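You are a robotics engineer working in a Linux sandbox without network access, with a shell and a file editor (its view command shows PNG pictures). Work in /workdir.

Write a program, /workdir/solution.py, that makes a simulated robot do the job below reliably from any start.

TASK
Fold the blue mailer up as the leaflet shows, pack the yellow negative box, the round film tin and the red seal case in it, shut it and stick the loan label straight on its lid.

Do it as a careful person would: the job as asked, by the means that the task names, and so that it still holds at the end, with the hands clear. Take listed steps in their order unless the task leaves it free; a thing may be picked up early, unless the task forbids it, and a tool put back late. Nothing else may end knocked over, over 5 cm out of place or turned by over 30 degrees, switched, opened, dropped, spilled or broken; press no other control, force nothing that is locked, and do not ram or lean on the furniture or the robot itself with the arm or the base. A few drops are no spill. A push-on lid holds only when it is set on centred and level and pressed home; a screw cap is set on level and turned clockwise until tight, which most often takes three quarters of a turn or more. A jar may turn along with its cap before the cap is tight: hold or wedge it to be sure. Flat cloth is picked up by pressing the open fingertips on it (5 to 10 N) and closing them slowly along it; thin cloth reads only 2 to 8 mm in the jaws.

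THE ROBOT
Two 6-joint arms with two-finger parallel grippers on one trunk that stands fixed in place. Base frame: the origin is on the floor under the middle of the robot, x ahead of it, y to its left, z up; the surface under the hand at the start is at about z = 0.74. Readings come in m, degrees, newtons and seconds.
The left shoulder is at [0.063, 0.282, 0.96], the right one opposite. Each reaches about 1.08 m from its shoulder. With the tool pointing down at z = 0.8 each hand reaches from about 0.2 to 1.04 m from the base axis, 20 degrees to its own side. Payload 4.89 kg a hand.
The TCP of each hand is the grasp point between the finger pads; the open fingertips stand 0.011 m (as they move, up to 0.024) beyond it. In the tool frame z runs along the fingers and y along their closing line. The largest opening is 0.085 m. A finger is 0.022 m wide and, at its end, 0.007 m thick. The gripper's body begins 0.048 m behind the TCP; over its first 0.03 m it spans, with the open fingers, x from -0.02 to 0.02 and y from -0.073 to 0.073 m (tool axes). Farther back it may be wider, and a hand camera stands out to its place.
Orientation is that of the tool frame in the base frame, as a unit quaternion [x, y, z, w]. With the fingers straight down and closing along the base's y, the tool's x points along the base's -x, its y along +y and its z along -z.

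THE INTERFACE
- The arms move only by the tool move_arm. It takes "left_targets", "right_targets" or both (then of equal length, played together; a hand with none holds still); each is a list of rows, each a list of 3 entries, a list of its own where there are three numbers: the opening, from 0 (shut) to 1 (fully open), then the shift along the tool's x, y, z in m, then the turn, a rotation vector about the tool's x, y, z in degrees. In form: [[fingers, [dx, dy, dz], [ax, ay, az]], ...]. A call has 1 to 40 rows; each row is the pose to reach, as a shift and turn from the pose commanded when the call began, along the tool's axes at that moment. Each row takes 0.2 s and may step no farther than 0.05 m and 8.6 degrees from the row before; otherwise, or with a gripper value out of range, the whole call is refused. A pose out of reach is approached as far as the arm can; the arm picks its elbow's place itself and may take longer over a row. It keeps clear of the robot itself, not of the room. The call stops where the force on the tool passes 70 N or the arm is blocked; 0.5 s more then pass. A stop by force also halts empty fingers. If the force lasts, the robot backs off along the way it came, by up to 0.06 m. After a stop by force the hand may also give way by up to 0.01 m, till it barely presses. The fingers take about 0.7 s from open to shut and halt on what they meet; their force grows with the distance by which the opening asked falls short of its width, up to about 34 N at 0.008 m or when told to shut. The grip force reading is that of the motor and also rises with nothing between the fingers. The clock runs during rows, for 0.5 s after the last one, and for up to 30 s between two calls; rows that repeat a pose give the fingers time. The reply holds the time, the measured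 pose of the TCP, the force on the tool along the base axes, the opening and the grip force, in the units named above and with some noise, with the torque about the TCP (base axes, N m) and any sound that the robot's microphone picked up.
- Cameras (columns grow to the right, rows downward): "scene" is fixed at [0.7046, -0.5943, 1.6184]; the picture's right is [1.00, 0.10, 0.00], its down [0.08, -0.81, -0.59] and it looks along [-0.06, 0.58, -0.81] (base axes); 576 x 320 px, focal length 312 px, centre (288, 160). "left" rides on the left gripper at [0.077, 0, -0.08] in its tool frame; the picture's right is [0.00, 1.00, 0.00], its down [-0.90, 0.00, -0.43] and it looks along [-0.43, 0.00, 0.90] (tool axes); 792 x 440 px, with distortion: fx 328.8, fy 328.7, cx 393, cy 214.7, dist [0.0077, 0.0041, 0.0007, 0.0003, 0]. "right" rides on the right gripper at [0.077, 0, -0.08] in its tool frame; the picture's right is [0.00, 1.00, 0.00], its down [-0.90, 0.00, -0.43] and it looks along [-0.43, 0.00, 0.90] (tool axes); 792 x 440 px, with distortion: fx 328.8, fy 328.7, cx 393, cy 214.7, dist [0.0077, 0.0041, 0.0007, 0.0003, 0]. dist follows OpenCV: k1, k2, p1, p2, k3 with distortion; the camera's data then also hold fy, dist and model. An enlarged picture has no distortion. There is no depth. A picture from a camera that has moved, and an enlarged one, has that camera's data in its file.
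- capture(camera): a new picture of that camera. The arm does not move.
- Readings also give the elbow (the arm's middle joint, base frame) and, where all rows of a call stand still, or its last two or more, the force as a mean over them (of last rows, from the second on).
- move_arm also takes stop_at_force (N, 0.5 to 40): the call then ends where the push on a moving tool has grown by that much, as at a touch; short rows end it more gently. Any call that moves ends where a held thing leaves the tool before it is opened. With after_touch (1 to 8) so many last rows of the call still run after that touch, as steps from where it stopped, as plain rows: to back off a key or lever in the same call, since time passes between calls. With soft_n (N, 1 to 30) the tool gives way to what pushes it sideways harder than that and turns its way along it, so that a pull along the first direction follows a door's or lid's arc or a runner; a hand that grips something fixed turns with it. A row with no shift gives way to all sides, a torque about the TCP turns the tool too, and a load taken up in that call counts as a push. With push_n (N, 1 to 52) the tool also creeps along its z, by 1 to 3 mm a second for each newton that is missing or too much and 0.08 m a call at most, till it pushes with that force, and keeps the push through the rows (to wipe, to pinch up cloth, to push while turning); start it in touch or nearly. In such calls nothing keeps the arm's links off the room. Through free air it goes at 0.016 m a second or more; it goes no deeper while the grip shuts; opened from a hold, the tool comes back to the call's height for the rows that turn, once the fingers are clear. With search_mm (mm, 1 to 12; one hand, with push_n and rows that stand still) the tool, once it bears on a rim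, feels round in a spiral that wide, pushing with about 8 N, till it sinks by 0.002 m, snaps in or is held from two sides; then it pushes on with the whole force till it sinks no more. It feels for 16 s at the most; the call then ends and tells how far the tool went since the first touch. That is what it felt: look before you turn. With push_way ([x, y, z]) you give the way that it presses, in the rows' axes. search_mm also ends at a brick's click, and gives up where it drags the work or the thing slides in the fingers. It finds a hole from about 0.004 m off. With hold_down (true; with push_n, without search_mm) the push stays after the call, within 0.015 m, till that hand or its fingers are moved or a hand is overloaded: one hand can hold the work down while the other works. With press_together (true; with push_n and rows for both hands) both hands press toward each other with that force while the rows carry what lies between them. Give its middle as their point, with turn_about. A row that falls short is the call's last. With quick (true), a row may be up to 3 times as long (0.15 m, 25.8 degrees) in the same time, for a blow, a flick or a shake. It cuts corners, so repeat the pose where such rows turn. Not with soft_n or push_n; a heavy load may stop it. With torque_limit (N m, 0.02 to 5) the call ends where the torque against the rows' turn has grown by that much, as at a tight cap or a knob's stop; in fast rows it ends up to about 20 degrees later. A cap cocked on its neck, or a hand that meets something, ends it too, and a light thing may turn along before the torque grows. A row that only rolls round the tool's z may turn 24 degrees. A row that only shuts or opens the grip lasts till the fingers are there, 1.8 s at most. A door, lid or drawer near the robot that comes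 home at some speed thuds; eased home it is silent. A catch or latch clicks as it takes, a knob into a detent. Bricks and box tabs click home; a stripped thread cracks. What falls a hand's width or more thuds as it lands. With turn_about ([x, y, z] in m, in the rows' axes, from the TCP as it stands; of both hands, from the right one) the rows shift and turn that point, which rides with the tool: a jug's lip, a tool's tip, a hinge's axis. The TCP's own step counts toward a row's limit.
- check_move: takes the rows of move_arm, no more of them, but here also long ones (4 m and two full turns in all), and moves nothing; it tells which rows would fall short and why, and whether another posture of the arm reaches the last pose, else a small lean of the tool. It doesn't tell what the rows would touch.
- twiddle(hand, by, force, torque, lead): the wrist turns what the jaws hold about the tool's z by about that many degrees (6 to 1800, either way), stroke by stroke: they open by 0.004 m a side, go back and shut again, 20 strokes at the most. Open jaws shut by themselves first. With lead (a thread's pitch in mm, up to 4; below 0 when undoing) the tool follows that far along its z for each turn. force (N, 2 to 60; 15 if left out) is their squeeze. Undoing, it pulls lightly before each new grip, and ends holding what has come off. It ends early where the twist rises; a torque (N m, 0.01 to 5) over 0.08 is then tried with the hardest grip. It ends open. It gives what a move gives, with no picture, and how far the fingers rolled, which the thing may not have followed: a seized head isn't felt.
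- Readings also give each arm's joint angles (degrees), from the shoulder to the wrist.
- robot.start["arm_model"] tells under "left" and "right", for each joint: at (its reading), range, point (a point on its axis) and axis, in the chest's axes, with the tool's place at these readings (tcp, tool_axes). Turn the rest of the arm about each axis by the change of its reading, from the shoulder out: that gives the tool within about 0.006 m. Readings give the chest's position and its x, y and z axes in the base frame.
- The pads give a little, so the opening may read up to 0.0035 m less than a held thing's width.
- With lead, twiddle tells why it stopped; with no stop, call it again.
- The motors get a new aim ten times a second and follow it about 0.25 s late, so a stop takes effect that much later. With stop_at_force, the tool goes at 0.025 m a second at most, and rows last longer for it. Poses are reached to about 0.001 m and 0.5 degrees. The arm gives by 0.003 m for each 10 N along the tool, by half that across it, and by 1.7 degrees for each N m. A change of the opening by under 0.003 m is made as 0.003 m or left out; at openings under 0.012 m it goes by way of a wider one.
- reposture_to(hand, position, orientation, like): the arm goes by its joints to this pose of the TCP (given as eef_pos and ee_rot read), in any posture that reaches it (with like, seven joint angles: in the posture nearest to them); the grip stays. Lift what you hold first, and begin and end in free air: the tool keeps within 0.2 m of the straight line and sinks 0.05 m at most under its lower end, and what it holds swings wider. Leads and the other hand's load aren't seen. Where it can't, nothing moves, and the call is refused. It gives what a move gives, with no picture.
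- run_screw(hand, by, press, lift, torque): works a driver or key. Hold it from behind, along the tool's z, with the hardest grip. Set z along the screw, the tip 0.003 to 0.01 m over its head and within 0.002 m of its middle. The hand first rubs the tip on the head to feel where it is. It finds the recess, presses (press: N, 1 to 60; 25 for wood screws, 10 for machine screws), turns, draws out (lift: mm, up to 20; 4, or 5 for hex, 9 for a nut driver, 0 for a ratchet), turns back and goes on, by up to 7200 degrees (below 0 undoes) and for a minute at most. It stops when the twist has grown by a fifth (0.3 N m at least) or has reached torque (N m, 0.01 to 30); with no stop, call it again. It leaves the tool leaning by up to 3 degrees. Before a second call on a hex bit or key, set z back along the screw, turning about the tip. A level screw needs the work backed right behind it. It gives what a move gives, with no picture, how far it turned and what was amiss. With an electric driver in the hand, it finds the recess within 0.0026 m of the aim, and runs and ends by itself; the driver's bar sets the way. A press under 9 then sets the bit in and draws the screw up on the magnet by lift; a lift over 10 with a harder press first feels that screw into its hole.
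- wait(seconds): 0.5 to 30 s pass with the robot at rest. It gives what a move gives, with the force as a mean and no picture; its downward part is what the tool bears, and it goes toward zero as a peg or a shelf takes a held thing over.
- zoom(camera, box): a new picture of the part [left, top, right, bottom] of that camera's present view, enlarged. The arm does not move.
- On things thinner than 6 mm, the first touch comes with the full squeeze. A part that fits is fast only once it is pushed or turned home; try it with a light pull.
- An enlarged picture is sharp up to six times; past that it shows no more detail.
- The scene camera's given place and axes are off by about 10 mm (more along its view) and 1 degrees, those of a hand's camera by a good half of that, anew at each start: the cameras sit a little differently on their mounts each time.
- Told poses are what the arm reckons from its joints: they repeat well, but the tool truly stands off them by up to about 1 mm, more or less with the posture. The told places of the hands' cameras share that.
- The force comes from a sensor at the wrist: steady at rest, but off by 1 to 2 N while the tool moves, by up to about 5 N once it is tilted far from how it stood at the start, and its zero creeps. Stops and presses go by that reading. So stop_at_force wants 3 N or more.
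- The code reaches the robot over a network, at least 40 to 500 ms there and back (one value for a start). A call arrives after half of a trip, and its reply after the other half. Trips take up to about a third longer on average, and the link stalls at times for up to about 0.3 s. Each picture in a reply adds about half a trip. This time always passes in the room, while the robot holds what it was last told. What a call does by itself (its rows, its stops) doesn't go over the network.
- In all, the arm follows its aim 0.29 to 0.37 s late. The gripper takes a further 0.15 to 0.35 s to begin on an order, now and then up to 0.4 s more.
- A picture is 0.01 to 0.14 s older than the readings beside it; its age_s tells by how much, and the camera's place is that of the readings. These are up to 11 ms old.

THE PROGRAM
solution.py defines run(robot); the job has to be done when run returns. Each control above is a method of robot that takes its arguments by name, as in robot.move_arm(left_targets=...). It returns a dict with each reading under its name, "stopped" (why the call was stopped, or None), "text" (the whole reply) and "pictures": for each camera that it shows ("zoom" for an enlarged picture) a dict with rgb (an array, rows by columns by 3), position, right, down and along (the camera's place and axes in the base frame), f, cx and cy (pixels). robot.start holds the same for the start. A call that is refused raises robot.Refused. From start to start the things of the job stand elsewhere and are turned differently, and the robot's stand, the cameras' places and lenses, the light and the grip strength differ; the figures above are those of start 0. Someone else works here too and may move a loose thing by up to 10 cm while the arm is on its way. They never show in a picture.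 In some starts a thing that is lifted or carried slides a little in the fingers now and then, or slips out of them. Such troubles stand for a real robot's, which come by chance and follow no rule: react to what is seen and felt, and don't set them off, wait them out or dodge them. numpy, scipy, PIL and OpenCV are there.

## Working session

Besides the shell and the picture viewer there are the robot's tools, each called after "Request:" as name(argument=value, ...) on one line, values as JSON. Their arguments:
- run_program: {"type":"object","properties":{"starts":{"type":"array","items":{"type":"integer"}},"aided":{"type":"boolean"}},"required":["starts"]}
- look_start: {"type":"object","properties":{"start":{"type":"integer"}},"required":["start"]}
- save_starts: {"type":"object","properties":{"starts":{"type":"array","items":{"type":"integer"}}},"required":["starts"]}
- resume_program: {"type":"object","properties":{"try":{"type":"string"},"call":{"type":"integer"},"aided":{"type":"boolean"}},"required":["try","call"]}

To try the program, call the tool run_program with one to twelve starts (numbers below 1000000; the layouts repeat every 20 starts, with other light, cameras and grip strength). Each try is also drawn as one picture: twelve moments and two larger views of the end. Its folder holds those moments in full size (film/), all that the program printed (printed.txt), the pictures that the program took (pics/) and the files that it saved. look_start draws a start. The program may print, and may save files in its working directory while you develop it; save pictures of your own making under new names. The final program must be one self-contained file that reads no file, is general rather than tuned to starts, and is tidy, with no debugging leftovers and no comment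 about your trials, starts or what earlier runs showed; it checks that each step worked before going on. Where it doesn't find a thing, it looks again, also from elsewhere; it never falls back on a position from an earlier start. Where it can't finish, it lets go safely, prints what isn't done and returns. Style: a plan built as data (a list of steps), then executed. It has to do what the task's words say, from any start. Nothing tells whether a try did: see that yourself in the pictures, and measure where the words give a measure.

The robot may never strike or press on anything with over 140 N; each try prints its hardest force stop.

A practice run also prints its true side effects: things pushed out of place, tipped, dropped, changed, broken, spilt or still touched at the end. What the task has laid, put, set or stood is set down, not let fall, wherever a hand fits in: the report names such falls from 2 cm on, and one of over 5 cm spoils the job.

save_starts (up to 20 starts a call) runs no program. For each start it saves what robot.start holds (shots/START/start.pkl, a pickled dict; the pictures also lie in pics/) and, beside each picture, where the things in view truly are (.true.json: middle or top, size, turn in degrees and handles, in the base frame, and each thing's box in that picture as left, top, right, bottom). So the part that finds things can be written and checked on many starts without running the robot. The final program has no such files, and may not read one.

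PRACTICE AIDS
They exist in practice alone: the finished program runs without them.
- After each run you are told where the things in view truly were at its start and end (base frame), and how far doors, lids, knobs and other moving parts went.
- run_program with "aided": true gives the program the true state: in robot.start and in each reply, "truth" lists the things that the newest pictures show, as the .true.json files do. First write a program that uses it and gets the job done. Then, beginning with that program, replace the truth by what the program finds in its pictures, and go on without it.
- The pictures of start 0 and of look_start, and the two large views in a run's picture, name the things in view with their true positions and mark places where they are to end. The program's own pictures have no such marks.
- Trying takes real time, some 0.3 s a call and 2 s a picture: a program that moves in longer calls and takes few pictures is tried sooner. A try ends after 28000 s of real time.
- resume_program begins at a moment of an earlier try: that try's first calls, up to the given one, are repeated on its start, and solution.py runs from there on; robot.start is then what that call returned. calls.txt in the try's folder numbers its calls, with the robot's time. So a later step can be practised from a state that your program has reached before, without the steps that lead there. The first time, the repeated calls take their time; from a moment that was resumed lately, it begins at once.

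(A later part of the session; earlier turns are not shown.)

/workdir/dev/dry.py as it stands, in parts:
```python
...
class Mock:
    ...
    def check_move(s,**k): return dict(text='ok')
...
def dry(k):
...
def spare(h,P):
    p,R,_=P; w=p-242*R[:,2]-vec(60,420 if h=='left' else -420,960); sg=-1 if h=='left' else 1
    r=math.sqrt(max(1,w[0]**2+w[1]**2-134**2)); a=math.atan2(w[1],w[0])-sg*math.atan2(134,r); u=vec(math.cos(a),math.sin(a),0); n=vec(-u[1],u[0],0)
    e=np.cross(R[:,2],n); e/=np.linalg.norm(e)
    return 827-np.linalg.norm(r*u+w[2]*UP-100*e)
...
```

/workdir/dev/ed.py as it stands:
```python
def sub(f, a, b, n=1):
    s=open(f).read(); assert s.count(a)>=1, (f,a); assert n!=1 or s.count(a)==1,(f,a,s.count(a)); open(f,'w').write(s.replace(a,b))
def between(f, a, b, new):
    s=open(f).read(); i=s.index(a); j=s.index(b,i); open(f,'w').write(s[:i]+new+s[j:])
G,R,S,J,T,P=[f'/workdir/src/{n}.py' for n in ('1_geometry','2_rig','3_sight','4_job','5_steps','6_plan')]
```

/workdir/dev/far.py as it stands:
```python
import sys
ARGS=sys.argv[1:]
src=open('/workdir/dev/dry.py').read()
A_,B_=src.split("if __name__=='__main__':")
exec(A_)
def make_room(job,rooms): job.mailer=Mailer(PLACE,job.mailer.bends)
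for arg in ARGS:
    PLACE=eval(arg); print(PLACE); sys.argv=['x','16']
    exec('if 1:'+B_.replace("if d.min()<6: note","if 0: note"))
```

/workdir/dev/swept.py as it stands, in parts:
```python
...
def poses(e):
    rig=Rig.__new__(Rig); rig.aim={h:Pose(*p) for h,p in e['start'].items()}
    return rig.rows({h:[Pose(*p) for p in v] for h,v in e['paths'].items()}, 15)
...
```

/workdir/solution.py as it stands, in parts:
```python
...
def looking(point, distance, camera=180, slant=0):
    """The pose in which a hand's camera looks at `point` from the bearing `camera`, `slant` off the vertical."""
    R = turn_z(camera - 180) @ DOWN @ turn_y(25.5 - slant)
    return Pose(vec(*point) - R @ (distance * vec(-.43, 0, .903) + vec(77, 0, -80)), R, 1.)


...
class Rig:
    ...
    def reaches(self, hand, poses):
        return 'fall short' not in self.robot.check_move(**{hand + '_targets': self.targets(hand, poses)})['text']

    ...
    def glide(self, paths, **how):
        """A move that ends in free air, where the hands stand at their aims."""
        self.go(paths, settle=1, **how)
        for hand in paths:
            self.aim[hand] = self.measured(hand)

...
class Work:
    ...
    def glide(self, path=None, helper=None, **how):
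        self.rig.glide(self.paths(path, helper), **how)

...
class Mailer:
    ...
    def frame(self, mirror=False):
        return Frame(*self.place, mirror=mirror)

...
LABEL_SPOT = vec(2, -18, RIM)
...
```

```bash
cd /workdir; sed -n 1,290p src/5_steps.py
```

```text
# ------------------------------------------------------------------------------------------------ folding the walls

BESIDE = tip_at((-40, -210, 160), DOWN)
GENTLE = 35
SQUARE = {'front': 86, 'back': 86}
EAR_IN = 72
UPRIGHT = 84


def pry(work, pose, out, edge, highest, level=None):
    """Lifts a flat panel's edge by the friction of one pad, and so far that it stays up a little.

    `pose` has that pad on the table at the edge, and `out` points away from the edge. `edge(angle, preload)` is the
    edge's way. The table's height is felt beside the edge, or on the panel at the pose `level`.
    """
    near = shifted(pose, 8 * out)
    probe = level or near
    work.glide([shifted(probe, 40 * UP), shifted(probe, 6 * UP)], step=25)
    pose = shifted(pose, (work.feel(-12 * UP).p[2] - probe.p[2] + .5) * UP)
    work.go([shifted(level, 15 * UP), shifted(near, 15 * UP), shifted(near, 6 * UP)] if level else shifted(near, 3 * UP), step=25)
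    free = work.rig.force(work.hand)
    lift = [shifted(pose, edge(angle, 8 + work.job.tries)) for angle in (0, 0, 0, 2, 4, *range(6, highest + 1, 3))]
    work.go([shifted(pose, 8 * out)] * 2 + lift, step=3, settle=1)
    caught = np.linalg.norm(work.rig.force(work.hand) - free) > 2.5
    work.glide([shifted(pose, edge(highest) + 16 * out), shifted(pose, edge(highest)[2] * UP + 8 * out)], step=15)
    if not caught:
        raise Hitch('the edge has slipped off the finger')


def nearer_side(job):
    return 'L' if job.mailer.frame()(vec(300, 0, 0))[1] > 20 else 'R'


def raise_lid(work):
    """Stands the flap up, pinches it and swings the lid and the back wall up by it."""
    y, out, R = -40, vec(1, 0, 0), lean(0, 4, 270)
    bends = {name: work.bend(name) for name in ('back', 'lid', 'flap')}

    def edge(angle, preload=0):
        return spot('flap', (300 - 1.2 * preload, y, 0), {'flap': angle})[0] - vec(300, y, 0)

    def pinching(back, g=0., lid=0):
        R = lean(180, max(0, back - 60) * .55, 270)
        return tip_at(spot('lid', (244, y, BOARD / 2), {'back': back, 'lid': lid})[0] - 26 * R[:, 2], R, g)
    if sum(bends.values()) < 40:
        pose = pad_at((300, y, 0), R, 1., out)
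        if bends['flap'] < 10:
            pry(work, pose, out, edge, 39)
        else:
            work.glide(shifted(pose, 8 * out + 90 * UP))
        work.glide(shifted(pose, 8 * out + 3 * UP), step=15)
        work.go([shifted(pose, edge(angle) - vec(3 * (angle < 70), 0, 10 + .4 * max(0, angle - 45)))
                 for angle in (12, 18, 24, 30, 37, 45, 55, 65, 75, 82, 90)], step=6)
        work.go([shifted(pinching(0, g), (BOARD / 2 - FULL_OPENING / 2 * g) * out) for g in (.8, .6, .4, .2)], step=5)
        start = 0
    else:
        start, around = bends['back'], pinching(bends['back'], 1., bends['lid'])
        work.glide([shifted(around, 80 * UP), around], step=20)
    work.go(pinching(start), step=5, settle=4)
    if work.rig.width(work.hand) < 1.5:
        raise Hitch('the flap is not between the fingers')
    work.go([pinching(back) for back in (10, 20, 35, 50, 65, 80, 95, 105, 115) if back > start], step=12, settle=1, carrying=True)
    work.go([pinching(back) for back in (100, 85, 70, 55)], step=20)
    work.go(pinching(55, .7), settle=3)
    work.glide([shifted(pinching(55, .7), 50 * UP), tip_at((215, y, 230), lean(0, 0, 225))])


def fold_back(job):
    """Card springs back, so the wall is pressed far past upright."""
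    work = Work(job, nearer_side(job))
    work.hold(against((-40, 0, BOARD), lean(140, 39, 90)))
    if work.bend('back') < 35:
        raise_lid(work)
    else:
        work.glide([tip_at((130, -240, 270), DOWN), tip_at((240, -200, 250), DOWN)])
    work.glide([tip_at((240, -50, 230), DOWN), tip_at((235, -50, 150), DOWN)])
    work.go([pushing('back', 61.5 + r, -55, lean(0, by), {'back': angle}) for angle, r, by in (
        (55, 185, 5), (75, 175, 15), (90, 160, 25), (97, 120, 30), (102, 80, 30), (105, 52, 30), (115, 50, 30), (130, 48, 30),
        (140, 48, 25), (150, 50, 25), (160, 52, 25), (168, 52, 25))], step=10, settle=1, limit=GENTLE)
    work.dwell(7 + 4 * job.tries)
    work.go([pushing('back', 110, -40, lean(0, 30), {'back': angle}) for angle in (140, 120, 100)]
            + [tip_at((130, -100, 80), lean(0, 15))], step=12)
    work.glide([tip_at((150, -230, 130), DOWN), tip_at((20, -240, 200), DOWN)])
    work.release()


def fold_front(job):
    work = Work(job)
    y, out, R = -68, vec(-1, 0, 0), lean(180, 4, 270)

    def edge(angle, preload=0):
        return spot('front', (-124.3 + preload, y, 0), {'front': angle})[0] - vec(-124.3, y, 0)

    def pressing(angle, y=-75, by=25):
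        return pushing('front', -113, y, lean(215, by, 200), {'front': angle})
    work.hold(against((27, -10, BOARD), lean(108, 30, 165)))
    work.go(BESIDE)
    if work.bend('front') < 20:
        work.go(tip_at((-70, -110, 130), R, 1.))
        pry(work, pad_at((-124.3, y, 0), R, 1., out), out, edge, 63, pad_at((-68, -94, BOARD), R, 1., out))
    under = against((-124.3, y, 0), DOWN, out)
    work.glide([shifted(work.frame.local(work.rig.aim[work.hand]), vec(-10, 0, 30)), shifted(under, 10 * out + 100 * UP),
                shifted(under, 10 * out + 6 * UP)], step=25)
    work.go([shifted(under, edge(angle) - 4 * out - 10 * UP) for angle in (18, 24, 30, 37, 45, 55, 65)], step=6)
    work.go([pressing(80, y, 10), pressing(100, y, 20)] + [pressing(angle) for angle in (120, 135, 148, 158, 167)],
            step=8, settle=1, limit=GENTLE)
    work.dwell(5 + 4 * job.tries)
    work.go([pressing(angle) for angle in (150, 130, 110, 90, 70)], step=12)
    work.glide([tip_at((-110, -120, 100), DOWN), BESIDE])
    work.release()


def fold_ears(side, job):
    work = Work(job, side)

    def front_ear(angle):
        return pushing('Rfront ear', -80, -150, DOWN, {**SQUARE, 'Rfront ear': angle})
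    work.hold(ON_FLOOR)
    work.go(BESIDE)
    if work.bend('front ear') < EAR_IN:
        work.glide([shifted(front_ear(-50), 70 * UP), front_ear(-50)], step=25)
        work.go([front_ear(angle) for angle in (-15, 15, 45, 70, 90, 110, 130, 145, 160, 175)], step=10, settle=1, limit=GENTLE)
        work.dwell(3 * job.tries)
        work.go([front_ear(angle) for angle in (150, 120, 90, 60)] + [shifted(front_ear(60), 70 * UP)], step=15)
    if work.bend('back ear') < EAR_IN:
        under_wing = lean(282, 44)
        sweep = [pushing('Rback ear', 86, -150, lean(*tilt), {**SQUARE, 'Rback ear': angle}) for angle, *tilt in (
            (0, 282, 44), (25, 282, 44), (50, 255, 35, 190), (70, 225, 26, 205), (90, 215, 24, 200), (110, 208, 25, 195),
            (130, 200, 26, 190), (145, 195, 28, 190), (160, 195, 30, 190), (175, 195, 30, 190))]
        work.glide([tip_at(point, under_wing) for point in ((40, -200, 130), (120, -166, 110), (120, -163, 75))], step=25)
        work.go([tip_at((120, -150, 26), under_wing)] + sweep, step=10, settle=1, limit=GENTLE)
        work.dwell(3 * job.tries)
        work.go([sweep[7], sweep[5], sweep[3], shifted(sweep[3], vec(-20, -40, 70))], step=15)
    work.glide(BESIDE)
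    work.release()


def square_walls(job):
    """The side walls only fit between front and back walls that stand, and don't lean in; the ears' folding tips them out.

    They are pushed in till their ears meet the floor, which straightens the lid too, and are then eased back from inside.
    """
    work = Work(job, nearer_side(job))
    slanted = lean(180, 25)

    def front(angle):
        return pushing('front', -115, -50, DOWN, {'front': angle})

    def back(angle, r, by):
        return pushing('back', 61.5 + r, -55, lean(0, by), {'back': angle})

    def inside(name, x, R):
        points = (spot(name, (x, -45, BOARD), {name: angle}) for angle in (108, 96, 87.5, 87.5, 87.5, 108))
        return [against(point, R, -normal) for point, normal in points]
    work.hold(ON_FLOOR)
    work.go(BESIDE)
    if work.bend('front') < UPRIGHT + 1:
        work.glide([shifted(front(60), 70 * UP), front(60)], step=30)
        work.go([front(85), front(96 + 2 * job.tries)], step=6, settle=1, limit=12)
        work.go([front(60), shifted(front(60), 70 * UP), BESIDE], step=20)
    if work.bend('back') < UPRIGHT + 1 or work.bend('lid') < -6:
        work.glide([tip_at((40, -245, 220), DOWN), tip_at((230, -220, 220), DOWN), tip_at((235, -55, 200), DOWN), back(50, 185, 5)])
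        work.go([back(60, 175, 10), back(72, 160, 20), back(82, 140, 25), back(88, 120, 25), back(97 + 2 * job.tries, 110, 25)],
                step=8, settle=1, limit=14)
        work.glide([back(70, 110, 25), tip_at((170, -240, 150), DOWN), tip_at((20, -245, 180), DOWN), BESIDE], step=30)
    work.glide(tip_at((0, -45, 100), slanted))
    work.go(inside('back', 115, slanted) + inside('front', -115, DOWN), step=12)
    work.glide([tip_at((-35, -45, 110), DOWN), BESIDE])
    work.release()


ROLLING = lean(180, 35)


def stand_side(work):
    """Stands the outer wall up and bends the inner one in; it ends with the open fingers astride them."""
    out, rest = vec(0, -1, 0), vec(0, -240, 0)

    def edge(inner, preload=0, outer=0):
        return spot('Rinner', rest - preload * out, {'Router': outer, 'Rtop': inner / 2, 'Rinner': inner / 2})[0] - rest

    def rolling(outer, inner, g, x, by):
        point, normal = spot('Rinner', (x, -220, 0), {'Router': outer, 'Rtop': .3 * inner, 'Rinner': .7 * inner})
        return one_against(point, lean(180, by), normal, g, -out)
    work.go(BESIDE._replace(g=1.))
    if work.bend('top') + work.bend('inner') > 90:
        path = [pad_at(spot('Router', (15, -163, -2), {'Router': angle})[0], ROLLING, 1., out)
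                for angle in np.linspace(work.bend('outer') - 15, 90, 5)]
        work.glide([shifted(path[0], 70 * UP), path[0]], step=25)
        work.go(path + [rolling(90, 120, .7, 15, 35)], step=8, settle=1, limit=GENTLE)
        return
    if work.bend('outer') + work.bend('top') + work.bend('inner') < 14:
        pry(work, pad_at(rest, lean(270, 4), 1., out), out, edge, 66)
        work.go(shifted(pad_at(rest, lean(270, 4), 1., out), 8 * out + 85 * UP))
    under = tip_at(rest + 10 * out, DOWN)
    work.glide([shifted(under, 3 * out + 90 * UP), shifted(under, 3 * out + 90 * UP), shifted(under, 3 * out + 6 * UP)], step=20)
    work.go([shifted(under, edge(inner, 0, outer) - 20 * UP)
             for outer, inner in ((0, 26), (0, 30), (2, 42), (6, 52), (12, 55), (20, 55), (30, 55))]
            + [rolling(*stage) for stage in ((45, 55, 0, 4, 8), (60, 55, 0, 9, 16), (75, 55, .35, 14, 26), (90, 55, .7, 15, 35),
                                             (90, 80, .7, 15, 35), (90, 100, .7, 15, 35), (90, 120, .7, 15, 35))], step=8, settle=1)


def roll_side(side, job):
    """Rolls the inner wall over the ears, pinches it so that its tabs stand over the floor's slots, and presses them in."""
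    work, rig = Work(job, side), job.rig

    def astride(g, z):
        return tip_at((15, -111 + FULL_OPENING / 2 * max(g, .14), z), ROLLING, g)
    work.hold(ON_FLOOR)
    stand_side(work)
    work.release()
    for g, z in ((.55, 44), (.45, 36), (.35, 31), (.25, 28)):
        work.go(astride(g, z), step=5, settle=2)
    rig.clicked = False
    work.go(astride(.04, 27), settle=5)
    for again in range(3):
        if again:
            rig.fingers(work.hand, .45)
            rig.fingers(work.hand, 0.)
        if rig.width(work.hand) < 12.5:
            work.go(astride(rig.aim[work.hand].g, -3), step=3, settle=3)
            if not rig.clicked:
                work.go(astride(rig.aim[work.hand].g, -8), step=3, settle=5)
            rig.go({work.hand: rig.measured(work.hand)})
        if rig.clicked:
            job.finished.add(side + 'tabs')
            break
    rig.fingers(work.hand, 1.)
    work.glide([shifted(astride(.04, 27), 90 * UP, 1.), BESIDE._replace(g=1.)], step=25)


# ----------------------------------------------------------------------------------------------------------- packing

# `spot` is where a thing is set down; from there it is slid along to `end`, where the hand has no room.
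Item = namedtuple('Item', 'name look packed_look width height spot end')
ITEMS = (Item('yellow negative box', YELLOW_BOX, YELLOW_BOX, 48, 17, (1.5, -30), -66),
         Item('round film tin', TIN, TIN_STICKER, 56, 17, (23, 30), 63),
         Item('red seal case', RED_CASE, RED_CASE, 46, 16, (-8, 2), None))
GRIP = lean(180, 20)
CARRY = 88


def packed(job, item):
    """Where the thing lies in the mailer, as (x, y, yaw) in the mailer's frame, or None."""
    frame, far_end = job.mailer.frame(), item.spot[1] > 20
    found = locate([job.views[far_end]], item.packed_look, frame(vec(0, 50 * far_end, BOARD + item.height)), 90 - 40 * far_end)
    if found:
        x, y, _ = frame.local(found.origin)
        if abs(x) < 45 and abs(y) < 85:
            return vec(x, y, wrap(found.yaw - frame.yaw, 180))
    return None


def gripping(item, x, y, z):
    """The pose in which the fingers hold the thing as it rests at that point."""
    return against((x, y, z + 2.5), GRIP, g=item.width / FULL_OPENING)


def find(job, item):
    """The frame on the thing's top, and its look there. After a slip it may lie in the mailer or beside it."""
    lying, frame = packed(job, item), job.mailer.frame()
    if lying is not None:
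        top = frame(vec(*lying[:2], BOARD + item.height))
        return Frame(*top[:2], frame.yaw + lying[2] * (item.look is not TIN), top[2]), item.packed_look
    job.thing = job.search('left', lambda views, *where: locate(views, item.look, *where), TABLE + 5 + item.height, job.tray)
    return job.thing, item.look


def pick(job, item):
    """Takes the thing across its width and lifts it; gives the pose to which it was lifted."""
    rig, wide = job.rig, (item.width + 16) / FULL_OPENING
    found, look = find(job, item)
    bearing = job.tray.yaw if look is TIN else found.yaw
    for _ in range(3):
        place = Frame(*found.origin[:2], wrap(bearing + 50, 180) - 50, found.origin[2] - item.height)
        grip = place(gripping(item, 0, 0, 0))._replace(g=wide)
        rig.glide({'left': shifted(grip, CARRY * UP)})
        found, before = locate([job.view('left', holding=True)], look, found.origin, 130 if look is item.look else 20), found
        if not found:
            raise Hitch(f'the {item.name} is out of sight')
        if np.linalg.norm(found.origin - before.origin) < 6:
            break
        bearing = bearing if item.look is TIN else found.yaw
    rig.go({'left': shifted(grip, 28 * UP)}, step=20)
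    level = rig.feel('left', -46 * UP, step=3).p[2] - place(against((0, 0, 0), GRIP, g=wide)).p[2]
    if level > 8:
        raise Hitch(f'something is in the way beside the {item.name}')
    rig.go({'left': shifted(grip, level * UP)}, settle=1)
    rig.fingers('left', (item.width - 9) / FULL_OPENING)
    if abs(rig.width('left') - item.width) > 4:
```

```bash
cd /workdir; sed -n 290,560p src/5_steps.py; cat dev/x_drop.py; cat dev/tail.py
```

```text
    if abs(rig.width('left') - item.width) > 4:
        raise Hitch(f'the {item.name} is not gripped right')
    job.thing = None
    rig.rise('left', CARRY, step=15, carrying=True)
    return rig.aim['left']


def set_down(rig, item, drop):
    """Lowers what the left hand holds till it rests, about `drop` further down; gives how much higher than that it was."""
    start = rig.aim['left'].p[2]
    rig.go({'left': shifted(rig.aim['left'], -min(15, drop) * UP)}, step=10, carrying=True)
    return rig.feel('left', -(drop - 5) * UP, step=4, force=4.5, carrying=True).p[2] - (start - drop)


def let_go(rig, item):
    rig.go({'left': shifted(rig.aim['left'], .5 * UP, (item.width + 7) / FULL_OPENING)}, settle=3)
    rig.rise('left', CARRY, step=15)


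def pack(item, job):
    rig, frame = job.rig, job.mailer.frame()
    lifted = pick(job, item)
    over = frame(gripping(item, *item.spot, BOARD + CARRY))._replace(g=lifted.g)
    aside = shifted(over, frame.R @ vec(-20, 250 - item.spot[1], 0))
    try:
        rig.glide({'left': [aside, over]}, step=25, carrying=True)
        job.mailer, _ = track([job.view('right')], job.mailer, {})
        if np.linalg.norm(job.mailer.frame().origin - frame.origin) > 10:
            raise Hitch('the mailer has been moved')
        if set_down(rig, item, CARRY) > 8 + 12 * (job.tries > 1):
            raise Hitch(f'the {item.name} does not reach the floor')
    except Hitch:
        if abs(rig.width('left') - item.width) < 4:
            rig.go({'left': [over, aside, lifted]}, step=20)
            set_down(rig, item, CARRY)
            let_go(rig, item)
        raise
    let_go(rig, item)
    job.finished.add(item.name)
    rig.glide({'left': shifted(aside, 60 * UP)})


def slide(item, job):
    """Pushes the thing to its end of the mailer with the shut fingers."""
    work = Work(job, 'L')
    x, y, _ = packed(job, item)
    way = np.sign(item.end)

    def behind(middle, z):
        return against((x + 3 * (item.look is not TIN), way * (item.width / 2 + 10) - middle, z), GRIP)
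    start, end = y - 6 * way, item.end
    work.glide([tip_at((-20, -200, 160), GRIP), behind(start, 100)])
    work.go(behind(start, 30), step=20)
    work.go(behind(start, 7), step=5, limit=8)
    work.go([behind(end, 7), behind(end, 7), behind(end - 5 * way, 7)], step=6)
    work.glide([behind(end - 5 * way, 100), tip_at((-20, -200, 160), GRIP)], step=25)


# ---------------------------------------------------------------------------------------------------------- shutting

ON_RIM = tip_at((10, 114, RIM + 2), lean(90, 18, 90))


def fold_wing(side, job):
    """The lid's own crease is the weaker one, so the helper holds the lid by its flap and bears down on it."""
    work = Work(job, side)
    bends = {name: work.bend(name) for name in ('back', 'lid', 'flap')}
    R = lean(180, np.clip(sum(bends.values()) - 90, 0, 35), 90) @ turn_y(-20)
    pinch = tip_at(spot('flap', (276, 35, BOARD / 2), bends)[0], R)

    def off(distance):
        return shifted(pinch, -distance * R[:, 2], .6)

    def wing(angle, toward):
        return pushing('Rwing', 195, -139, lean(toward, 30), {**bends, 'Rwing': angle})
    work.glide(tip_at((0, -235, 200), DOWN), [shifted(off(80), vec(0, 80, 0)), off(70)])
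    job.confirm(work.hand)
    work.glide(helper=off(0), step=20)
    work.go(helper=pinch, settle=4)
    if work.rig.width(work.helper) < 1.5:
        raise Hitch('the flap is not between the fingers')
    work.rig.bear(work.helper, 20)
    work.glide([shifted(wing(-25, 300), vec(0, -50, 0)), wing(-25, 300)], step=25)
    work.go([wing(*stage) for stage in ((0, 300), (15, 300), (30, 300), (45, 295), (60, 285), (75, 270), (90, 250), (105, 230),
                                        (120, 215), (135, 205), (150, 195), (165, 190), (178, 190))], step=10, settle=1, limit=20)
    work.dwell(2 * job.tries)
    work.glide([wing(150, 195), wing(120, 215), wing(90, 250), wing(65, 270), tip_at((0, -235, 200), DOWN)], step=20)
    work.go(helper=pinch)
    work.go(helper=off(0), settle=3)
    work.glide(helper=[off(70), shifted(off(80), vec(0, 100, 0))], step=25)


def fold_flap(job):
    """Presses down on the flap's edge till its crease gives, and then on its face."""
    work = Work(job, nearer_side(job))
    back, lid, flap = (work.bend(name) for name in ('back', 'lid', 'flap'))

    def edge(angle):
        return against(spot('flap', (300, 30, BOARD / 2), {'back': back, 'lid': lid, 'flap': angle})[0] + 1.5 * UP, DOWN)
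    work.hold(ON_RIM, 30, (-30, 60, 80))
    work.glide([shifted(edge(flap), vec(-40, -100, 40)), shifted(edge(flap), 20 * UP), shifted(edge(flap), 5 * UP)], step=25)
    sweep = [edge(angle) for angle in np.linspace(flap, 80, 7)[1:]] + [
        pushing('flap', 244 + reach, 30, lean(200, by), {'back': back, 'lid': lid + more, 'flap': angle})
        for more, angle, reach, by in ((0, 92, 45, 5), (7, 102, 35, 10), (17, 110, 30, 15), (32, 114, 28, 20), (42, 116, 28, 24))]
    work.go(sweep, step=7, settle=1, limit=20)
    work.dwell(2 + 3 * job.tries)
    work.go(sweep[-2:3:-1], step=15)
    work.glide([shifted(sweep[4], 50 * UP), shifted(sweep[4], vec(-40, -120, 60))], step=25)
    work.release()


def shut_lid(job):
    """With one finger on the flap and one on the lid, steers the flap in behind the front wall; then presses the lid home."""
    work = Work(job, nearer_side(job))
    start = work.bend('lid')

    def steering(lid, flap, reach, opening=37):
        bends = {'back': 89, 'lid': lid, 'flap': flap}
        point, (fold, normal) = spot('flap', (244 + reach, 0, 0), bends)[0], spot('lid', (244, 0, 0), bends)
        by = max(-10, lid - 91 + math.degrees(math.asin(min(1, (fold - point) @ normal / opening))))
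        return pad_at(point, lean(180, by, 270), opening / FULL_OPENING, vec(-1, 0, 0))

    def pressing(lid, by, opening):
        return pad_at(spot('lid', (212, 0, 0), {'back': 89, 'lid': lid})[0], lean(180, by, 270), opening / FULL_OPENING, vec(1, 0, 0))
    work.hold(ON_RIM, 25, (-30, 60, 80))
    if start < 65:
        first = steering(start, work.bend('flap') - 4, 32)
        work.glide([shifted(first, vec(0, -100, 50)), shifted(first, 20 * UP), first], step=25)
        work.go([steering(max(lid, start), *rest) for lid, *rest in (
            (0, 95, 31), (5, 108, 30), (18, 110, 30), (30, 110, 30), (45, 110, 30), (58, 112, 29), (66, 112, 28), (72, 112, 26))],
            step=8, settle=1, limit=20)
        work.go([pressing(73, 22, 45), pressing(75, 10, 55)], step=5, settle=1, limit=20)
    else:
        work.glide(shifted(pressing(start, 0, 60), 40 * UP))
    work.go([pressing(80, 0, 60), pressing(86, -5, 60), pressing(95 + job.tries, -5, 60)], step=5, settle=2, limit=20)
    work.rig.rise(work.hand, 80)
    work.release()


# --------------------------------------------------------------------------------------------------------- labelling

LABEL_SPOT = vec(2, -18, RIM)
CORNER = vec(-28, -52, 0)
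BOND = -15.3  # from here on the label sticks to its backing


def holding_label(skew, offset, by, g=0.):
    """The fingers at the label's corner, `by` off the vertical; `skew` swings the hand about the pads' normal."""
    R = lean(180, by, 270)
    return tip_at(CORNER + vec(*offset) - 11 * sin(abs(skew)) * R[:, 2], R @ turn_y(skew), g)


def peel(job):
    """Takes the label by a corner and rolls it up off its backing, which takes far less force than pulling.

    Gives `holding_label` with the skew that was used.
    """
    rig = job.rig
    job.feeder = job.search('right', locate_label, FEEDER_TOP, job.feeder)
    rig.glide({'right': looking(job.feeder.origin, 200, 250, 12)})
    label = locate_label([job.view('right')], job.feeder.origin, 30)
    if not label or np.linalg.norm(label.origin - job.feeder.origin) > 8:
        raise Hitch('the label has been moved')
    lid = Frame(*job.mailer.frame()(LABEL_SPOT)[:2], job.mailer['yaw'], TABLE + RIM)
    stages = ((label, (-50, 0, 80), 40), (label, (-46, 0, 3), 55), (label, (10, 0, 20), 10), (label, (10, 0, 90), 55),
              (lid, (25, 28, 85), 58), (lid, (-10, 0, 10), 58), (lid, (-50, 0, 20), 55))
    skew = next((skew for skew in (0, 25, -15, 35, -25, 45)
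                 if rig.reaches('right', [frame(holding_label(skew, *stage)) for frame, *stage in stages])), None)
    if skew is None:
        raise Hitch('the label is out of reach')
    holding = partial(holding_label, skew)
    rig.glide({'right': [label(holding(*stage, .35)) for stage in (((-50, 0, 80), 40), ((-44, 0, 35), 55))]})
    rig.go({'right': [label(holding((x, 0, 3), 55, .35)) for x in (-42, 0)]}, step=5, limit=8)
    pinch, *arc = (label(holding((BOND - CORNER[0] - r * cos(angle), 0, r * sin(angle)), 90 - angle))
                   for angle, r in ((35, 12.5), (60, 12.5), (80, 12.5), (80, 24)))
    rig.go({'right': pinch}, settle=5)
    rig.play({'right': arc}, step=3)
    rig.play({'right': [label(holding((10, 0, 45), 40)), label(holding((10, 0, 90), 55))]}, step=8, settle=1)
    return holding


def label_on_lid(job, views):
    """How far the label lies off its place on the lid, as (x, y, yaw) in the mailer's frame, or None."""
    frame = job.mailer.frame()
    found = locate(views, LABEL, frame(LABEL_SPOT), 60)
    return found and vec(*(frame.local(found.origin) - LABEL_SPOT)[:2], wrap(found.yaw - frame.yaw, 180))


def line_up(job, holding):
    """Lowers the label onto its place, by sight; it slides on the lid till it is pressed. Gives the hand's frame."""
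    rig = job.rig
    aside = rig.aim['right']

    def sighting():
        view = job.view('left')
        job.mailer, _ = track([view], job.mailer, {})
        return job.mailer.frame(), label_on_lid(job, [view])
    for _ in range(3):
        rig.glide({'right': aside, 'left': job.mailer.frame()(looking(LABEL_SPOT, 390, 90, 15))}, step=20)
        frame, _ = sighting()
        carrier = Frame(*frame(LABEL_SPOT)[:2], frame.yaw, TABLE + RIM)
        rig.glide({'right': carrier(holding((25, 28, 85), 58))}, step=20)
        if job.in_place('left'):
            break
    rig.glide({'right': [carrier(holding(offset, 58)) for offset in ((10, 12, 45), (0, 0, 26), (0, 0, 16))]}, step=6)
    worst = np.inf
    for _ in range(3):
        frame, error = sighting()
        if error is None or not 1 < np.linalg.norm(error / (7, 7, 1.5)) < .9 * worst:
            break
        worst = np.linalg.norm(error / (7, 7, 1.5))
        origin = frame(LABEL_SPOT) + turn_z(-error[2]) @ (carrier.origin - frame(LABEL_SPOT + vec(*error[:2], 0)))
        carrier = Frame(*origin[:2], carrier.yaw - error[2], TABLE + RIM)
        rig.glide({'right': [carrier(holding(z * UP, 58)) for z in (24, 24, 16)]}, step=3)
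    rig.glide({'right': carrier(holding(11 * UP, 55))}, step=3)
    return carrier


def tack(job):
    """The left hand presses the label on at two points, and stays on the second."""
    rig = job.rig
    for x, y, stay in ((13, 35, False), (23, -5, True)):
        pose = job.mailer.frame()(against(LABEL_SPOT + vec(x, y, 0), lean(65, 27, 65)))
        rig.glide({'left': [shifted(pose, 35 * UP), shifted(pose, 8 * UP)]}, step=25)
        rig.feel('left', -18 * UP, force=8)
        if stay:
            rig.bear('left', 10)
        else:
            rig.rise('left', 25)


def lay_label(job):
    """Takes the label to the lid, or back to the feeder where that fails, and slips the fingers off it."""
    rig = job.rig
    holding = peel(job)
    carrier, aside = job.feeder, rig.aim['right']
    try:
        carrier = line_up(job, holding)
        tack(job)
    finally:
        if carrier is job.feeder:
            rig.play({'right': [shifted(rig.aim['right'], 50 * UP), aside, carrier(holding(10 * UP, 55))]}, step=12)
        rig.play({'right': carrier(holding(11 * UP, 55, .14))}, settle=3)
        rig.play({'right': [carrier(holding(offset, 55, .14)) for offset in ((-8, 0, 12), (-26, 0, 14), (-50, 0, 20))]}, step=5)
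    rig.rise('left', 80)
    rig.glide({'right': carrier(holding((-50, -110, 130), 30))})


def press_label(job):
    """Dabs the label down from its middle outward; strokes would drag the mailer along."""
    work = Work(job)
    error = label_on_lid(job, job.views)
    label = Frame(*(LABEL_SPOT[:2] + error[:2]), error[2], RIM)
    spots = [(x * (-1) ** row, 13 * row) for row in (0, 1, 2, 3, 4, -1, -2, -3, -4) for x in np.linspace(35, -35, 5)]
    middle = label(tip_at((0, 0, 0), DOWN))
    work.glide([shifted(middle, 70 * UP), shifted(middle, 8 * UP)], step=25)
    level = work.feel(-16 * UP).p[2] - middle.p[2]
    work.go([label(tip_at((*at, level + z), DOWN)) for at in spots for z in (7, 3, -1, -4, -4, 7)], step=18)
    work.rig.rise(work.hand, 80, step=25)
    job.finished.add('pressed')



# forced drops, keyed by where the blank lies
_DROPS = {}
_pick, _survey_done = pick, []
def pick(job, item):
    lifted = _pick(job, item)
    m = next(t for t in job.robot._r.start['truth'] if t['name'] == 'blue mailer')['centre']
    for (x, y), drops in _DROPS.items():
        if abs(m[0]-x) < .004 and abs(m[1]-y) < .004 and item.name[:3] in drops:
            Y = drops.pop(item.name[:3]); frame = job.mailer.frame()
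            over = frame(gripping(item, item.spot[0]-20*(Y-item.spot[1])/(250-item.spot[1]), Y, BOARD + CARRY))._replace(g=lifted.g)
            job.rig.glide({'left': [shifted(over, frame.R @ vec(-10, 250 - Y, 0)), over]}, step=25, carrying=True)
            job.rig.fingers('left', (item.width + 7) / FULL_OPENING)
            raise Hitch(f'TEST DROP at {Y}')
    return lifted


# ===================================================================================================== dev harness
import pickle as _pickle, time as _time, traceback as _tb, base64 as _b64, copy as _copy
_LOG, _TXT = [], open('log.txt', 'w')
def _say(*a):
    print(*a, file=_TXT, flush=True)
def _short(n):
    n = n.replace('blue mailer ', '').replace('right ', 'R').replace('left ', 'L').replace('wall top', 'top').replace(' wall', '').replace('lid wing', 'wing').replace('tuck ', '')
    return n
def _true(truth):
    T = {t['name']: t for t in truth or []}
    out = {_short(n): t['now'] for n, t in T.items() if 'now' in t and n.startswith('blue mailer')}
    if 'blue mailer' in T:
        m = T['blue mailer']; out.update(x=m['centre'][0]*1000, y=m['centre'][1]*1000, yaw=wrap(m['yaw']+90))
    return out
class _Proxy:
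    def __init__(s, robot, n0):
        s._r, s.start, s.Refused, s.n, s.clock, s.truth, s.fmax = robot, robot.start, robot.Refused, n0, 0, [], 0
    def __getattr__(s, name):
        def call(**k):
            s.n += 1
            r = getattr(s._r, name)(**k)
            s.clock = r.get('clock', s.clock)
            if name == 'capture':
                s.truth = r.get('truth')
                s.pic = r['pictures'][k['camera']]
            return r
        return call
def _state(job):
    return dict(mounts=job.mounts, mailer=job.mailer and (job.mailer.place, job.mailer.bends), depth=job.depth, finished=set(job.finished),
                aim={h: tuple(p) for h, p in job.rig.aim.items()},
                frames={k: (*v.origin[:2], v.yaw, v.origin[2]) for k, v in vars(job).items() if isinstance(v, Frame)},
                extra={k: v for k, v in vars(job).items() if isinstance(v, (dict, float, int, np.ndarray)) and k != 'mounts'})
_view, _look, _play, _carry, _track = Job.view, Job.look, Rig.play, carry_out, track
def _view2(job, hand, *a, **k):
    v = _view(job, hand, *a, **k); R = job.robot
    v.n, v.truth = R.n, R.truth
    _LOG.append(dict(kind='view', n=R.n, hand=hand, opening=job.rig.width(hand)/FULL_OPENING, mount=job.mounts[hand], a=a, k=k, truth=R.truth,
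                     pic={q: w for q, w in R.pic.items() if q != 'rgb'}, jpg=cv2.imencode('.png', np.uint8(R.pic['rgb']))[1], state=_copy.deepcopy(_state(job))))
    return v
def track(views, before, expected, *a, **k):
    t = _time.process_time()
    m, fit = _track(views, before, expected, *a, **k)
    T = {}
    for v in views: T.update(_true(v.truth))
    _LOG.append(dict(kind='track', ns=[v.n for v in views], before=(before.place, before.bends), expected=expected, true=T, got=(m.place, m.bends), fit=fit))
    keys = [*Mailer.PLACE, *m.showing()[1:]]
    _say(f'  track {[v.n for v in views]} fit {fit:.2f} {_time.process_time()-t:.1f}s', ' '.join(
        f'{q}={m[q]:.0f}' + (f'({T[q]:.0f}!)' if q in T and abs(T[q]-m[q]) > (2 if q in Mailer.PLACE else 4) else '')
        for q in keys if q in Mailer.PLACE or abs(m[q]-before[q]) > 3 or abs(T.get(q, m[q])-m[q]) > 4))
    return m, fit
def _play2(rig, paths, *a, **k):
    n0, start = rig.robot.n, dict(rig.aim)
    why = _play(rig, paths, *a, **k)
    f = {h: np.round(rig.reply[h+'_wrist_force']).astype(int).tolist() for h in paths}
    _LOG.append(dict(kind='play', n=(n0+1, rig.robot.n), paths={h: [tuple(p) for p in (v if isinstance(v, list) else [v])] for h, v in paths.items()},
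                     start={h: tuple(p) for h, p in start.items()}, a=a, k=k, why=why, text=rig.reply['text'],
                     measured={h: tuple(rig.measured(h)) for h in HANDS}, step=_STEP[0], mailer=_STEP[1].mailer and (_STEP[1].mailer.place, _STEP[1].mailer.bends)))
    if _STEP[0] is not None and _STEP[0] >= _TRACE and rig.robot._r.start.get('truth') and min(rig.aim[h].p[2] for h in paths) < TABLE+190:
        r = rig.robot.capture(camera='scene'); _LOG[-1]['truth'] = r.get('truth')
    heard = [l for l in rig.reply['text'].splitlines() if 'heard' in l]
    if (why and 'as much as was asked' not in why) or heard or max(np.linalg.norm(v) for v in f.values()) > 33:
        _say(f'    call {rig.robot.n}', why or '', heard, f, [round(rig.width(h), 1) for h in paths])
    return why
_STEP = [None, None]
_TRACE = 17
def carry_out(job, step, later):
    k = len(PLAN)-len(later)-1
    _STEP[:] = k, job
    _LOG.append(dict(kind='step', k=k, n=job.robot.n, state=_copy.deepcopy(_state(job))))
    _say(f'[{k}] call {job.robot.n} t={job.robot.clock:.0f} {step.name}')
    if _STOP is not None and k >= _STOP:
        raise KeyboardInterrupt
    return _carry(job, step, later)
_print = print
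def print(*a, **k):
    _print(*a, **k)
    if 'file' not in k: _say('  >>', f'(call {_STEP[1].robot.n})' if _STEP[1] else '', *a)
Job.view, Rig.play = _view2, _play2
_run, _init = run, Job.__init__
def run(robot):
    global PLAN
    R = _Proxy(robot, _RESUME['n'] if _RESUME else 0)
    if _RESUME:
        R.start = R.wait(seconds=.5)
        def init(job, robot):
            _init(job, robot); S = _RESUME['state']
            job.mounts, job.depth, job.finished = S['mounts'], S['depth'], S['finished']
            job.mailer = Mailer(*S['mailer'])
            for q, v in S['frames'].items(): setattr(job, q, Frame(*v))
            for q, v in S['extra'].items(): setattr(job, q, v)
            job.rig.aim = {h: Pose(*p) for h, p in S['aim'].items()}
            _STEP[:] = _RESUME['k'], job
            job.look({})
        Job.__init__ = init
        PLAN[:_RESUME['k']] = [step._replace(done=lambda job: True) for step in PLAN[:_RESUME['k']]]
    try:
        _run(R)
    except KeyboardInterrupt:
        pass
    except Exception:
        _say(_tb.format_exc()); _print(_tb.format_exc())
    finally:
        _say(f'end call {R.n} t={R.clock:.0f} cpu={_time.process_time():.0f}')
        _pickle.dump(_LOG, open('log.pkl', 'wb'))
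```

```bash
cd /workdir; python3 - <<'EOF'
exec(open('/workdir/dev/ed.py').read())
sub(T, """        rig.glide({'right': aside, 'left': job.mailer.frame()(looking(LABEL_SPOT, 390, 90, 15))}, step=20)
""", """        poses = job.mailer.frame()([looking(LABEL_SPOT, *how) for how in ((390, 90, 15), (350, 90, 25), (330, 90, 35))])
        rig.glide({'right': aside, 'left': next((pose for pose in poses if rig.reaches('left', [pose])), poses[-1])}, step=20)
""")
sub('dev/x_drop.py', "_DROPS = {}", "_DROPS = {(0.654,-0.052): {'yel':10,'rou':160}, (0.568,-0.066): {'yel':50,'red':100}}")
EOF
python3 dev/build.py extra=dev/x_drop.py; python3 -c "import ast;ast.parse(open('solution.py').read())"; timeout 300 python3 dev/far.py 660,-150,0 2>&1 | tail -8; cat dev/build.py
```

```text
(660, -150, 0)
16 time 873 1:[ 660. -150.    0.]
   1 pry:966 r spare 20; 17 line_up:1437 l spare 1
"""build.py [final] | [stop=K] [resume=runs/NNN_startS:K]"""
import sys, glob, pickle, base64
args = dict(a.split('=') if '=' in a else (a, '') for a in sys.argv[1:])
src = ''.join(open(f).read() for f in sorted(glob.glob('/workdir/src/[1-6]_*.py')))
if 'final' not in args:
    res = None
    if 'resume' in args:
        d, k = args['resume'].split(':')
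        d = glob.glob(f'/workdir/runs/{d}*')[0]
        res = [e for e in pickle.load(open(d+'/log.pkl', 'rb')) if e['kind'] == 'step' and e['k'] == int(k)][-1]
        print('resume', d.split('/')[-1], 'call', res['n'])
    src += '\nimport pickle as _pickle, base64 as _b64\n_RESUME = _pickle.loads(_b64.b64decode(%r))\n_STOP = %s\n' % (base64.b64encode(pickle.dumps(res)), args.get('stop'))
    src += open('/workdir/dev/tail.py').read()
    if 'extra' in args:
        src += open(args['extra']).read()
open('/workdir/solution.py', 'w').write(src)
compile(src, 'solution.py', 'exec')
```

```bash
cd /workdir; cat dev/dry.py | head -120; cat dev/far.py
```

```text
"""kinematic dry run of the whole plan on given layouts: reach, joint ranges, clearances"""
import sys, glob, json, pickle, time
sys.path.insert(0,'/workdir/dev')
import model as M
from scipy.spatial import cKDTree
exec(''.join(open(f).read() for f in sorted(glob.glob('/workdir/src/[1-6]_*.py'))))
np.set_printoptions(precision=0,suppress=True,linewidth=200)
def lay(k):
    T={}
    for f in glob.glob(f'/workdir/shots/{k}/pics/*.true.json'):
        for t in json.load(open(f))['things']: T[t['name']]=t
    return T
class Mock:
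    class Refused(Exception): pass
    def __init__(s,k):
        s.start=pickle.load(open(f'/workdir/shots/{k}/start.pkl','rb')); s.r=dict(s.start); s.rows=[]; s.clock=0
        s.P={h:(1000*np.array(s.r[h+'_eef_pos']),Rotation.from_quat(s.r[h+'_ee_rot']).as_matrix(),1.) for h in HANDS}
    def move_arm(s,**k):
        T={h:k[h+'_targets'] for h in HANDS if h+'_targets' in k}; n={len(v) for v in T.values()}; assert len(n)==1 and 1<=max(n)<=40
        P0=dict(s.P); s.clock+=.7
        for i in range(max(n)):
            d=0
            for h,v in T.items():
                g,dp,dr=v[i]; p,R,_=P0[h]; new=(p+R@dp*1000,R@Rotation.from_rotvec(dr,True).as_matrix(),g); assert 0<=g<=1,g
                d=max(d,np.linalg.norm(new[0]-s.P[h][0])); assert d<=50 and np.degrees(Rotation.from_matrix(s.P[h][1].T@new[1]).magnitude())<8.6
                s.P[h]=new
            s.clock+=max(.2,d/25*('stop_at_force' in k)); s.rows.append((STEP[0],dict(s.P),JOB[0].mailer,sys._getframe(1) and where()))
        for h in HANDS: s.r[h+'_eef_pos']=s.P[h][0]/1000; s.r[h+'_ee_rot']=Rotation.from_matrix(s.P[h][1]).as_quat(); s.r[h+'_width']=max(.003,s.P[h][2]*.085+.009*(.3<s.P[h][2]<.6))
        s.r.update(stopped=None,text='click'); return dict(s.r)
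    def check_move(s,**k): return dict(text='ok')
    def wait(s,seconds): s.clock+=seconds; return dict(s.r)
def where():
    f=sys._getframe(2)
    while f and (f.f_code.co_name in ('move_arm','play','go','glide','feel','rise','fingers','bear','_feel','hold','release','<dictcomp>')): f=f.f_back
    return f'{f.f_code.co_name}:{f.f_lineno}'
VERBOSE=1; PLACES=[]; STEP=[0]; JOB=[None]; W={}
def _feel(rig,hand,way,step=2,force=4,**how):
    rig.go({hand:shifted(rig.aim[hand],way*(1-6/np.linalg.norm(way)) if np.linalg.norm(way)>40 else way*.45)},step=step,limit=4); return rig.aim[hand]
Rig.feel=_feel; Rig.force=lambda rig,h: vec(rig.aim[h].p[2],0,0)
def _look(job,expected): job.park(); job.mailer=job.mailer.changed(expected); job.robot.clock+=2
Job.look=_look; Job.view=lambda *a,**k: None; Job.in_place=lambda *a: True
def track(v,b,e,*a,**k): return b,1.
def locate(views,look,around,radius,*a,**k):
    for it in ITEMS:
        if look is it.look and radius>40 : return Frame(*W[it.name][:3],around[2])
    if look is FELT: return Frame(*W['tray'],around[2])
    return Frame(*around[:2],0,around[2])
def locate_label(views,around,radius): return Frame(*W['label'],around[2])
def find_blank(views): return Mailer(W['box'],{n:0. for n in PANELS if n!='floor'})
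def calibrate(views,m): return m,{h:np.zeros(6) for h in HANDS},1.
def packed(job,item,*a): return W['in'].get(item.name)
def label_on_lid(job,views): return vec(0,0,0)
def setup(k):
    T=lay(k); c=lambda n:np.array(T[n]['centre'][:2])*1000
    W['box']=(*c('blue mailer'),T['blue mailer']['yaw']+90); W['label']=(*c('loan label'),T['loan label']['yaw']+90); W['in']={}
    n=next(n for n in ('pine loan tray','round film tin') if n in T) if 'pine loan tray' in T or 'round film tin' in T else None
    if n: W['tray']=(*c(n),T[n]['yaw'])
    else:
        n=next(n for n in ('red seal case','yellow negative box') if n in T); y=T[n]['yaw']; W['tray']=(*(c(n)+(81 if n[0]=='r' else -81)*vec(cos(y+90),sin(y+90))),y)
    F=Frame(*W['tray'])
    for it,y in zip(ITEMS,(80,0,-81)): W[it.name]=(*F(vec(0,y,0))[:2],wrap(F.yaw,180))
def dry(k):
    setup(k); robot=Mock(k); job=JOB[0]=Job(robot); times=[]
    for i,step in enumerate(PLAN):
        STEP[0]=i; t=robot.clock
        if step.room: make_room(job,[step.room]+[o.room for o in PLAN[i+1:] if o.room][:3])
        if VERBOSE and step.room and (PLACES==[] or abs(PLACES[-1][1]-job.mailer.place).max()>0): PLACES.append((i,job.mailer.place,lacks(job,job.mailer.place[None],step.room)[:,0]))
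        step.do(job); job.look(step.expected); times.append(round(robot.clock-t))
        for it in ITEMS:
            if step.name.startswith('pack the '+it.name): W['in'][it.name]=vec(*it.spot,0)
    return robot,job,times
def spare(h,P):
    p,R,_=P; w=p-242*R[:,2]-vec(60,420 if h=='left' else -420,960); sg=-1 if h=='left' else 1
    r=math.sqrt(max(1,w[0]**2+w[1]**2-134**2)); a=math.atan2(w[1],w[0])-sg*math.atan2(134,r); u=vec(math.cos(a),math.sin(a),0); n=vec(-u[1],u[0],0)
    e=np.cross(R[:,2],n); e/=np.linalg.norm(e)
    return 827-np.linalg.norm(r*u+w[2]*UP-100*e)
RANGE=np.array([M.ARM['left']['range'][j] for j in M.J],float)
if __name__=='__main__':
  for k in map(int,sys.argv[1:]):
    robot,job,times=dry(k); print(k,'time',round(robot.clock),' '.join('%d:%s'%(i,p)+('!%d=%.0f'%(l.argmax(),l.max()) if l.max()>0 else '') for i,p,l in PLACES)); PLACES.clear()
    q={h:None for h in HANDS}; bad={}; last={}; C={}; L={}
    def note(key,val):
        bad[key]=min(bad.get(key,1e9),val)
    for step,P,m,w in robot.rows:
        for h in HANDS:
            if last.get(h) is P[h]: continue
            last[h]=P[h]; sp=spare(h,P[h])
            if sp<20: note((step,w,h[0],'spare'),sp)
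            if sp<12: continue
            old=q[h]; q[h],e=M.ik(h,P[h][0]/1000,P[h][1],q[h])
            if e>1e-3: note((step,w,h[0],'reach'),-e*1000)
            if old is not None and abs(q[h]-old).max()>25: note((step,w,h[0],'jump'),-abs(q[h]-old).max())
            rg=np.array([M.ARM[h]['range'][j] for j in M.J],float); mg=np.minimum(q[h]-rg[:,0],rg[:,1]-q[h])
            if mg.min()<5: note((step,w,h[0],'joint%d'%(mg.argmin()+1)),mg.min())
            pts,pad=M.hand(P[h]); lk=M.linkpts(h,q[h])*1000; C[h]=np.vstack([np.c_[pts[::4],0*pts[::4,0]],lk]); L[h]=lk
            if job.tray and step>0:
              for nm,(fr,mid,half,ht) in zip(('tray','feeder'),job.obstacles()):
                if (nm=='tray' and w.split(':')[0] in('pick','set_down','let_go')) or (nm=='feeder' and w.startswith('peel')): continue
                l=fr.local(C[h][:,:3]); d=np.c_[abs(l[:,:2]-mid)-half,C[h][:,2]-TABLE-ht]; d=np.linalg.norm(d.clip(0),axis=1)+d.max(1).clip(None,0)-C[h][:,3]
                if d.min()<6: note((step,w,h[0],nm),d.min())
            z=(np.r_[pts[~pad,2],lk[14:,2]-lk[14:,3]]).min()-TABLE
            if z<8: note((step,w,h[0],'table'),z)
        a,b=C['left'],C['right']; hb=b[:,3]==0
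        gap=min((cKDTree(b[hb,:3]).query(a[:,:3])[0]-a[:,3]).min(),(np.linalg.norm(a[:,None,:3]-L['right'][None,:,:3],axis=-1)-a[:,None,3]-L['right'][None,:,3]).min())
        if gap<18: note((step,w,'','arms'),gap)
    print('   '+'; '.join('%d %s %s %s %.0f'%(*key,v) for key,v in bad.items()))
import sys
ARGS=sys.argv[1:]
src=open('/workdir/dev/dry.py').read()
A_,B_=src.split("if __name__=='__main__':")
exec(A_)
def make_room(job,rooms): job.mailer=Mailer(PLACE,job.mailer.bends)
for arg in ARGS:
    PLACE=eval(arg); print(PLACE); sys.argv=['x','16']
    exec('if 1:'+B_.replace("if d.min()<6: note","if 0: note"))
```

```bash
cd /workdir; python3 - <<'EOF'
exec(open('/workdir/dev/ed.py').read())
sub('dev/dry.py', "    def check_move(s,**k): return dict(text='ok')", """    def check_move(s,**k):
        h=next(iter(k)).split('_')[0]; p,R,_=s.P[h]
        return dict(text='fall short' if any(spare(h,(p+R@dp*1000,R@Rotation.from_rotvec(dr,True).as_matrix(),g))<11 for g,dp,dr in k[h+'_targets']) else 'ok')""")
EOF
timeout 300 python3 dev/far.py 660,-150,0 2>&1 | tail -8
```

```text
(660, -150, 0)
16 time 872 1:[ 660. -150.    0.]
   1 pry:966 r spare 20
```

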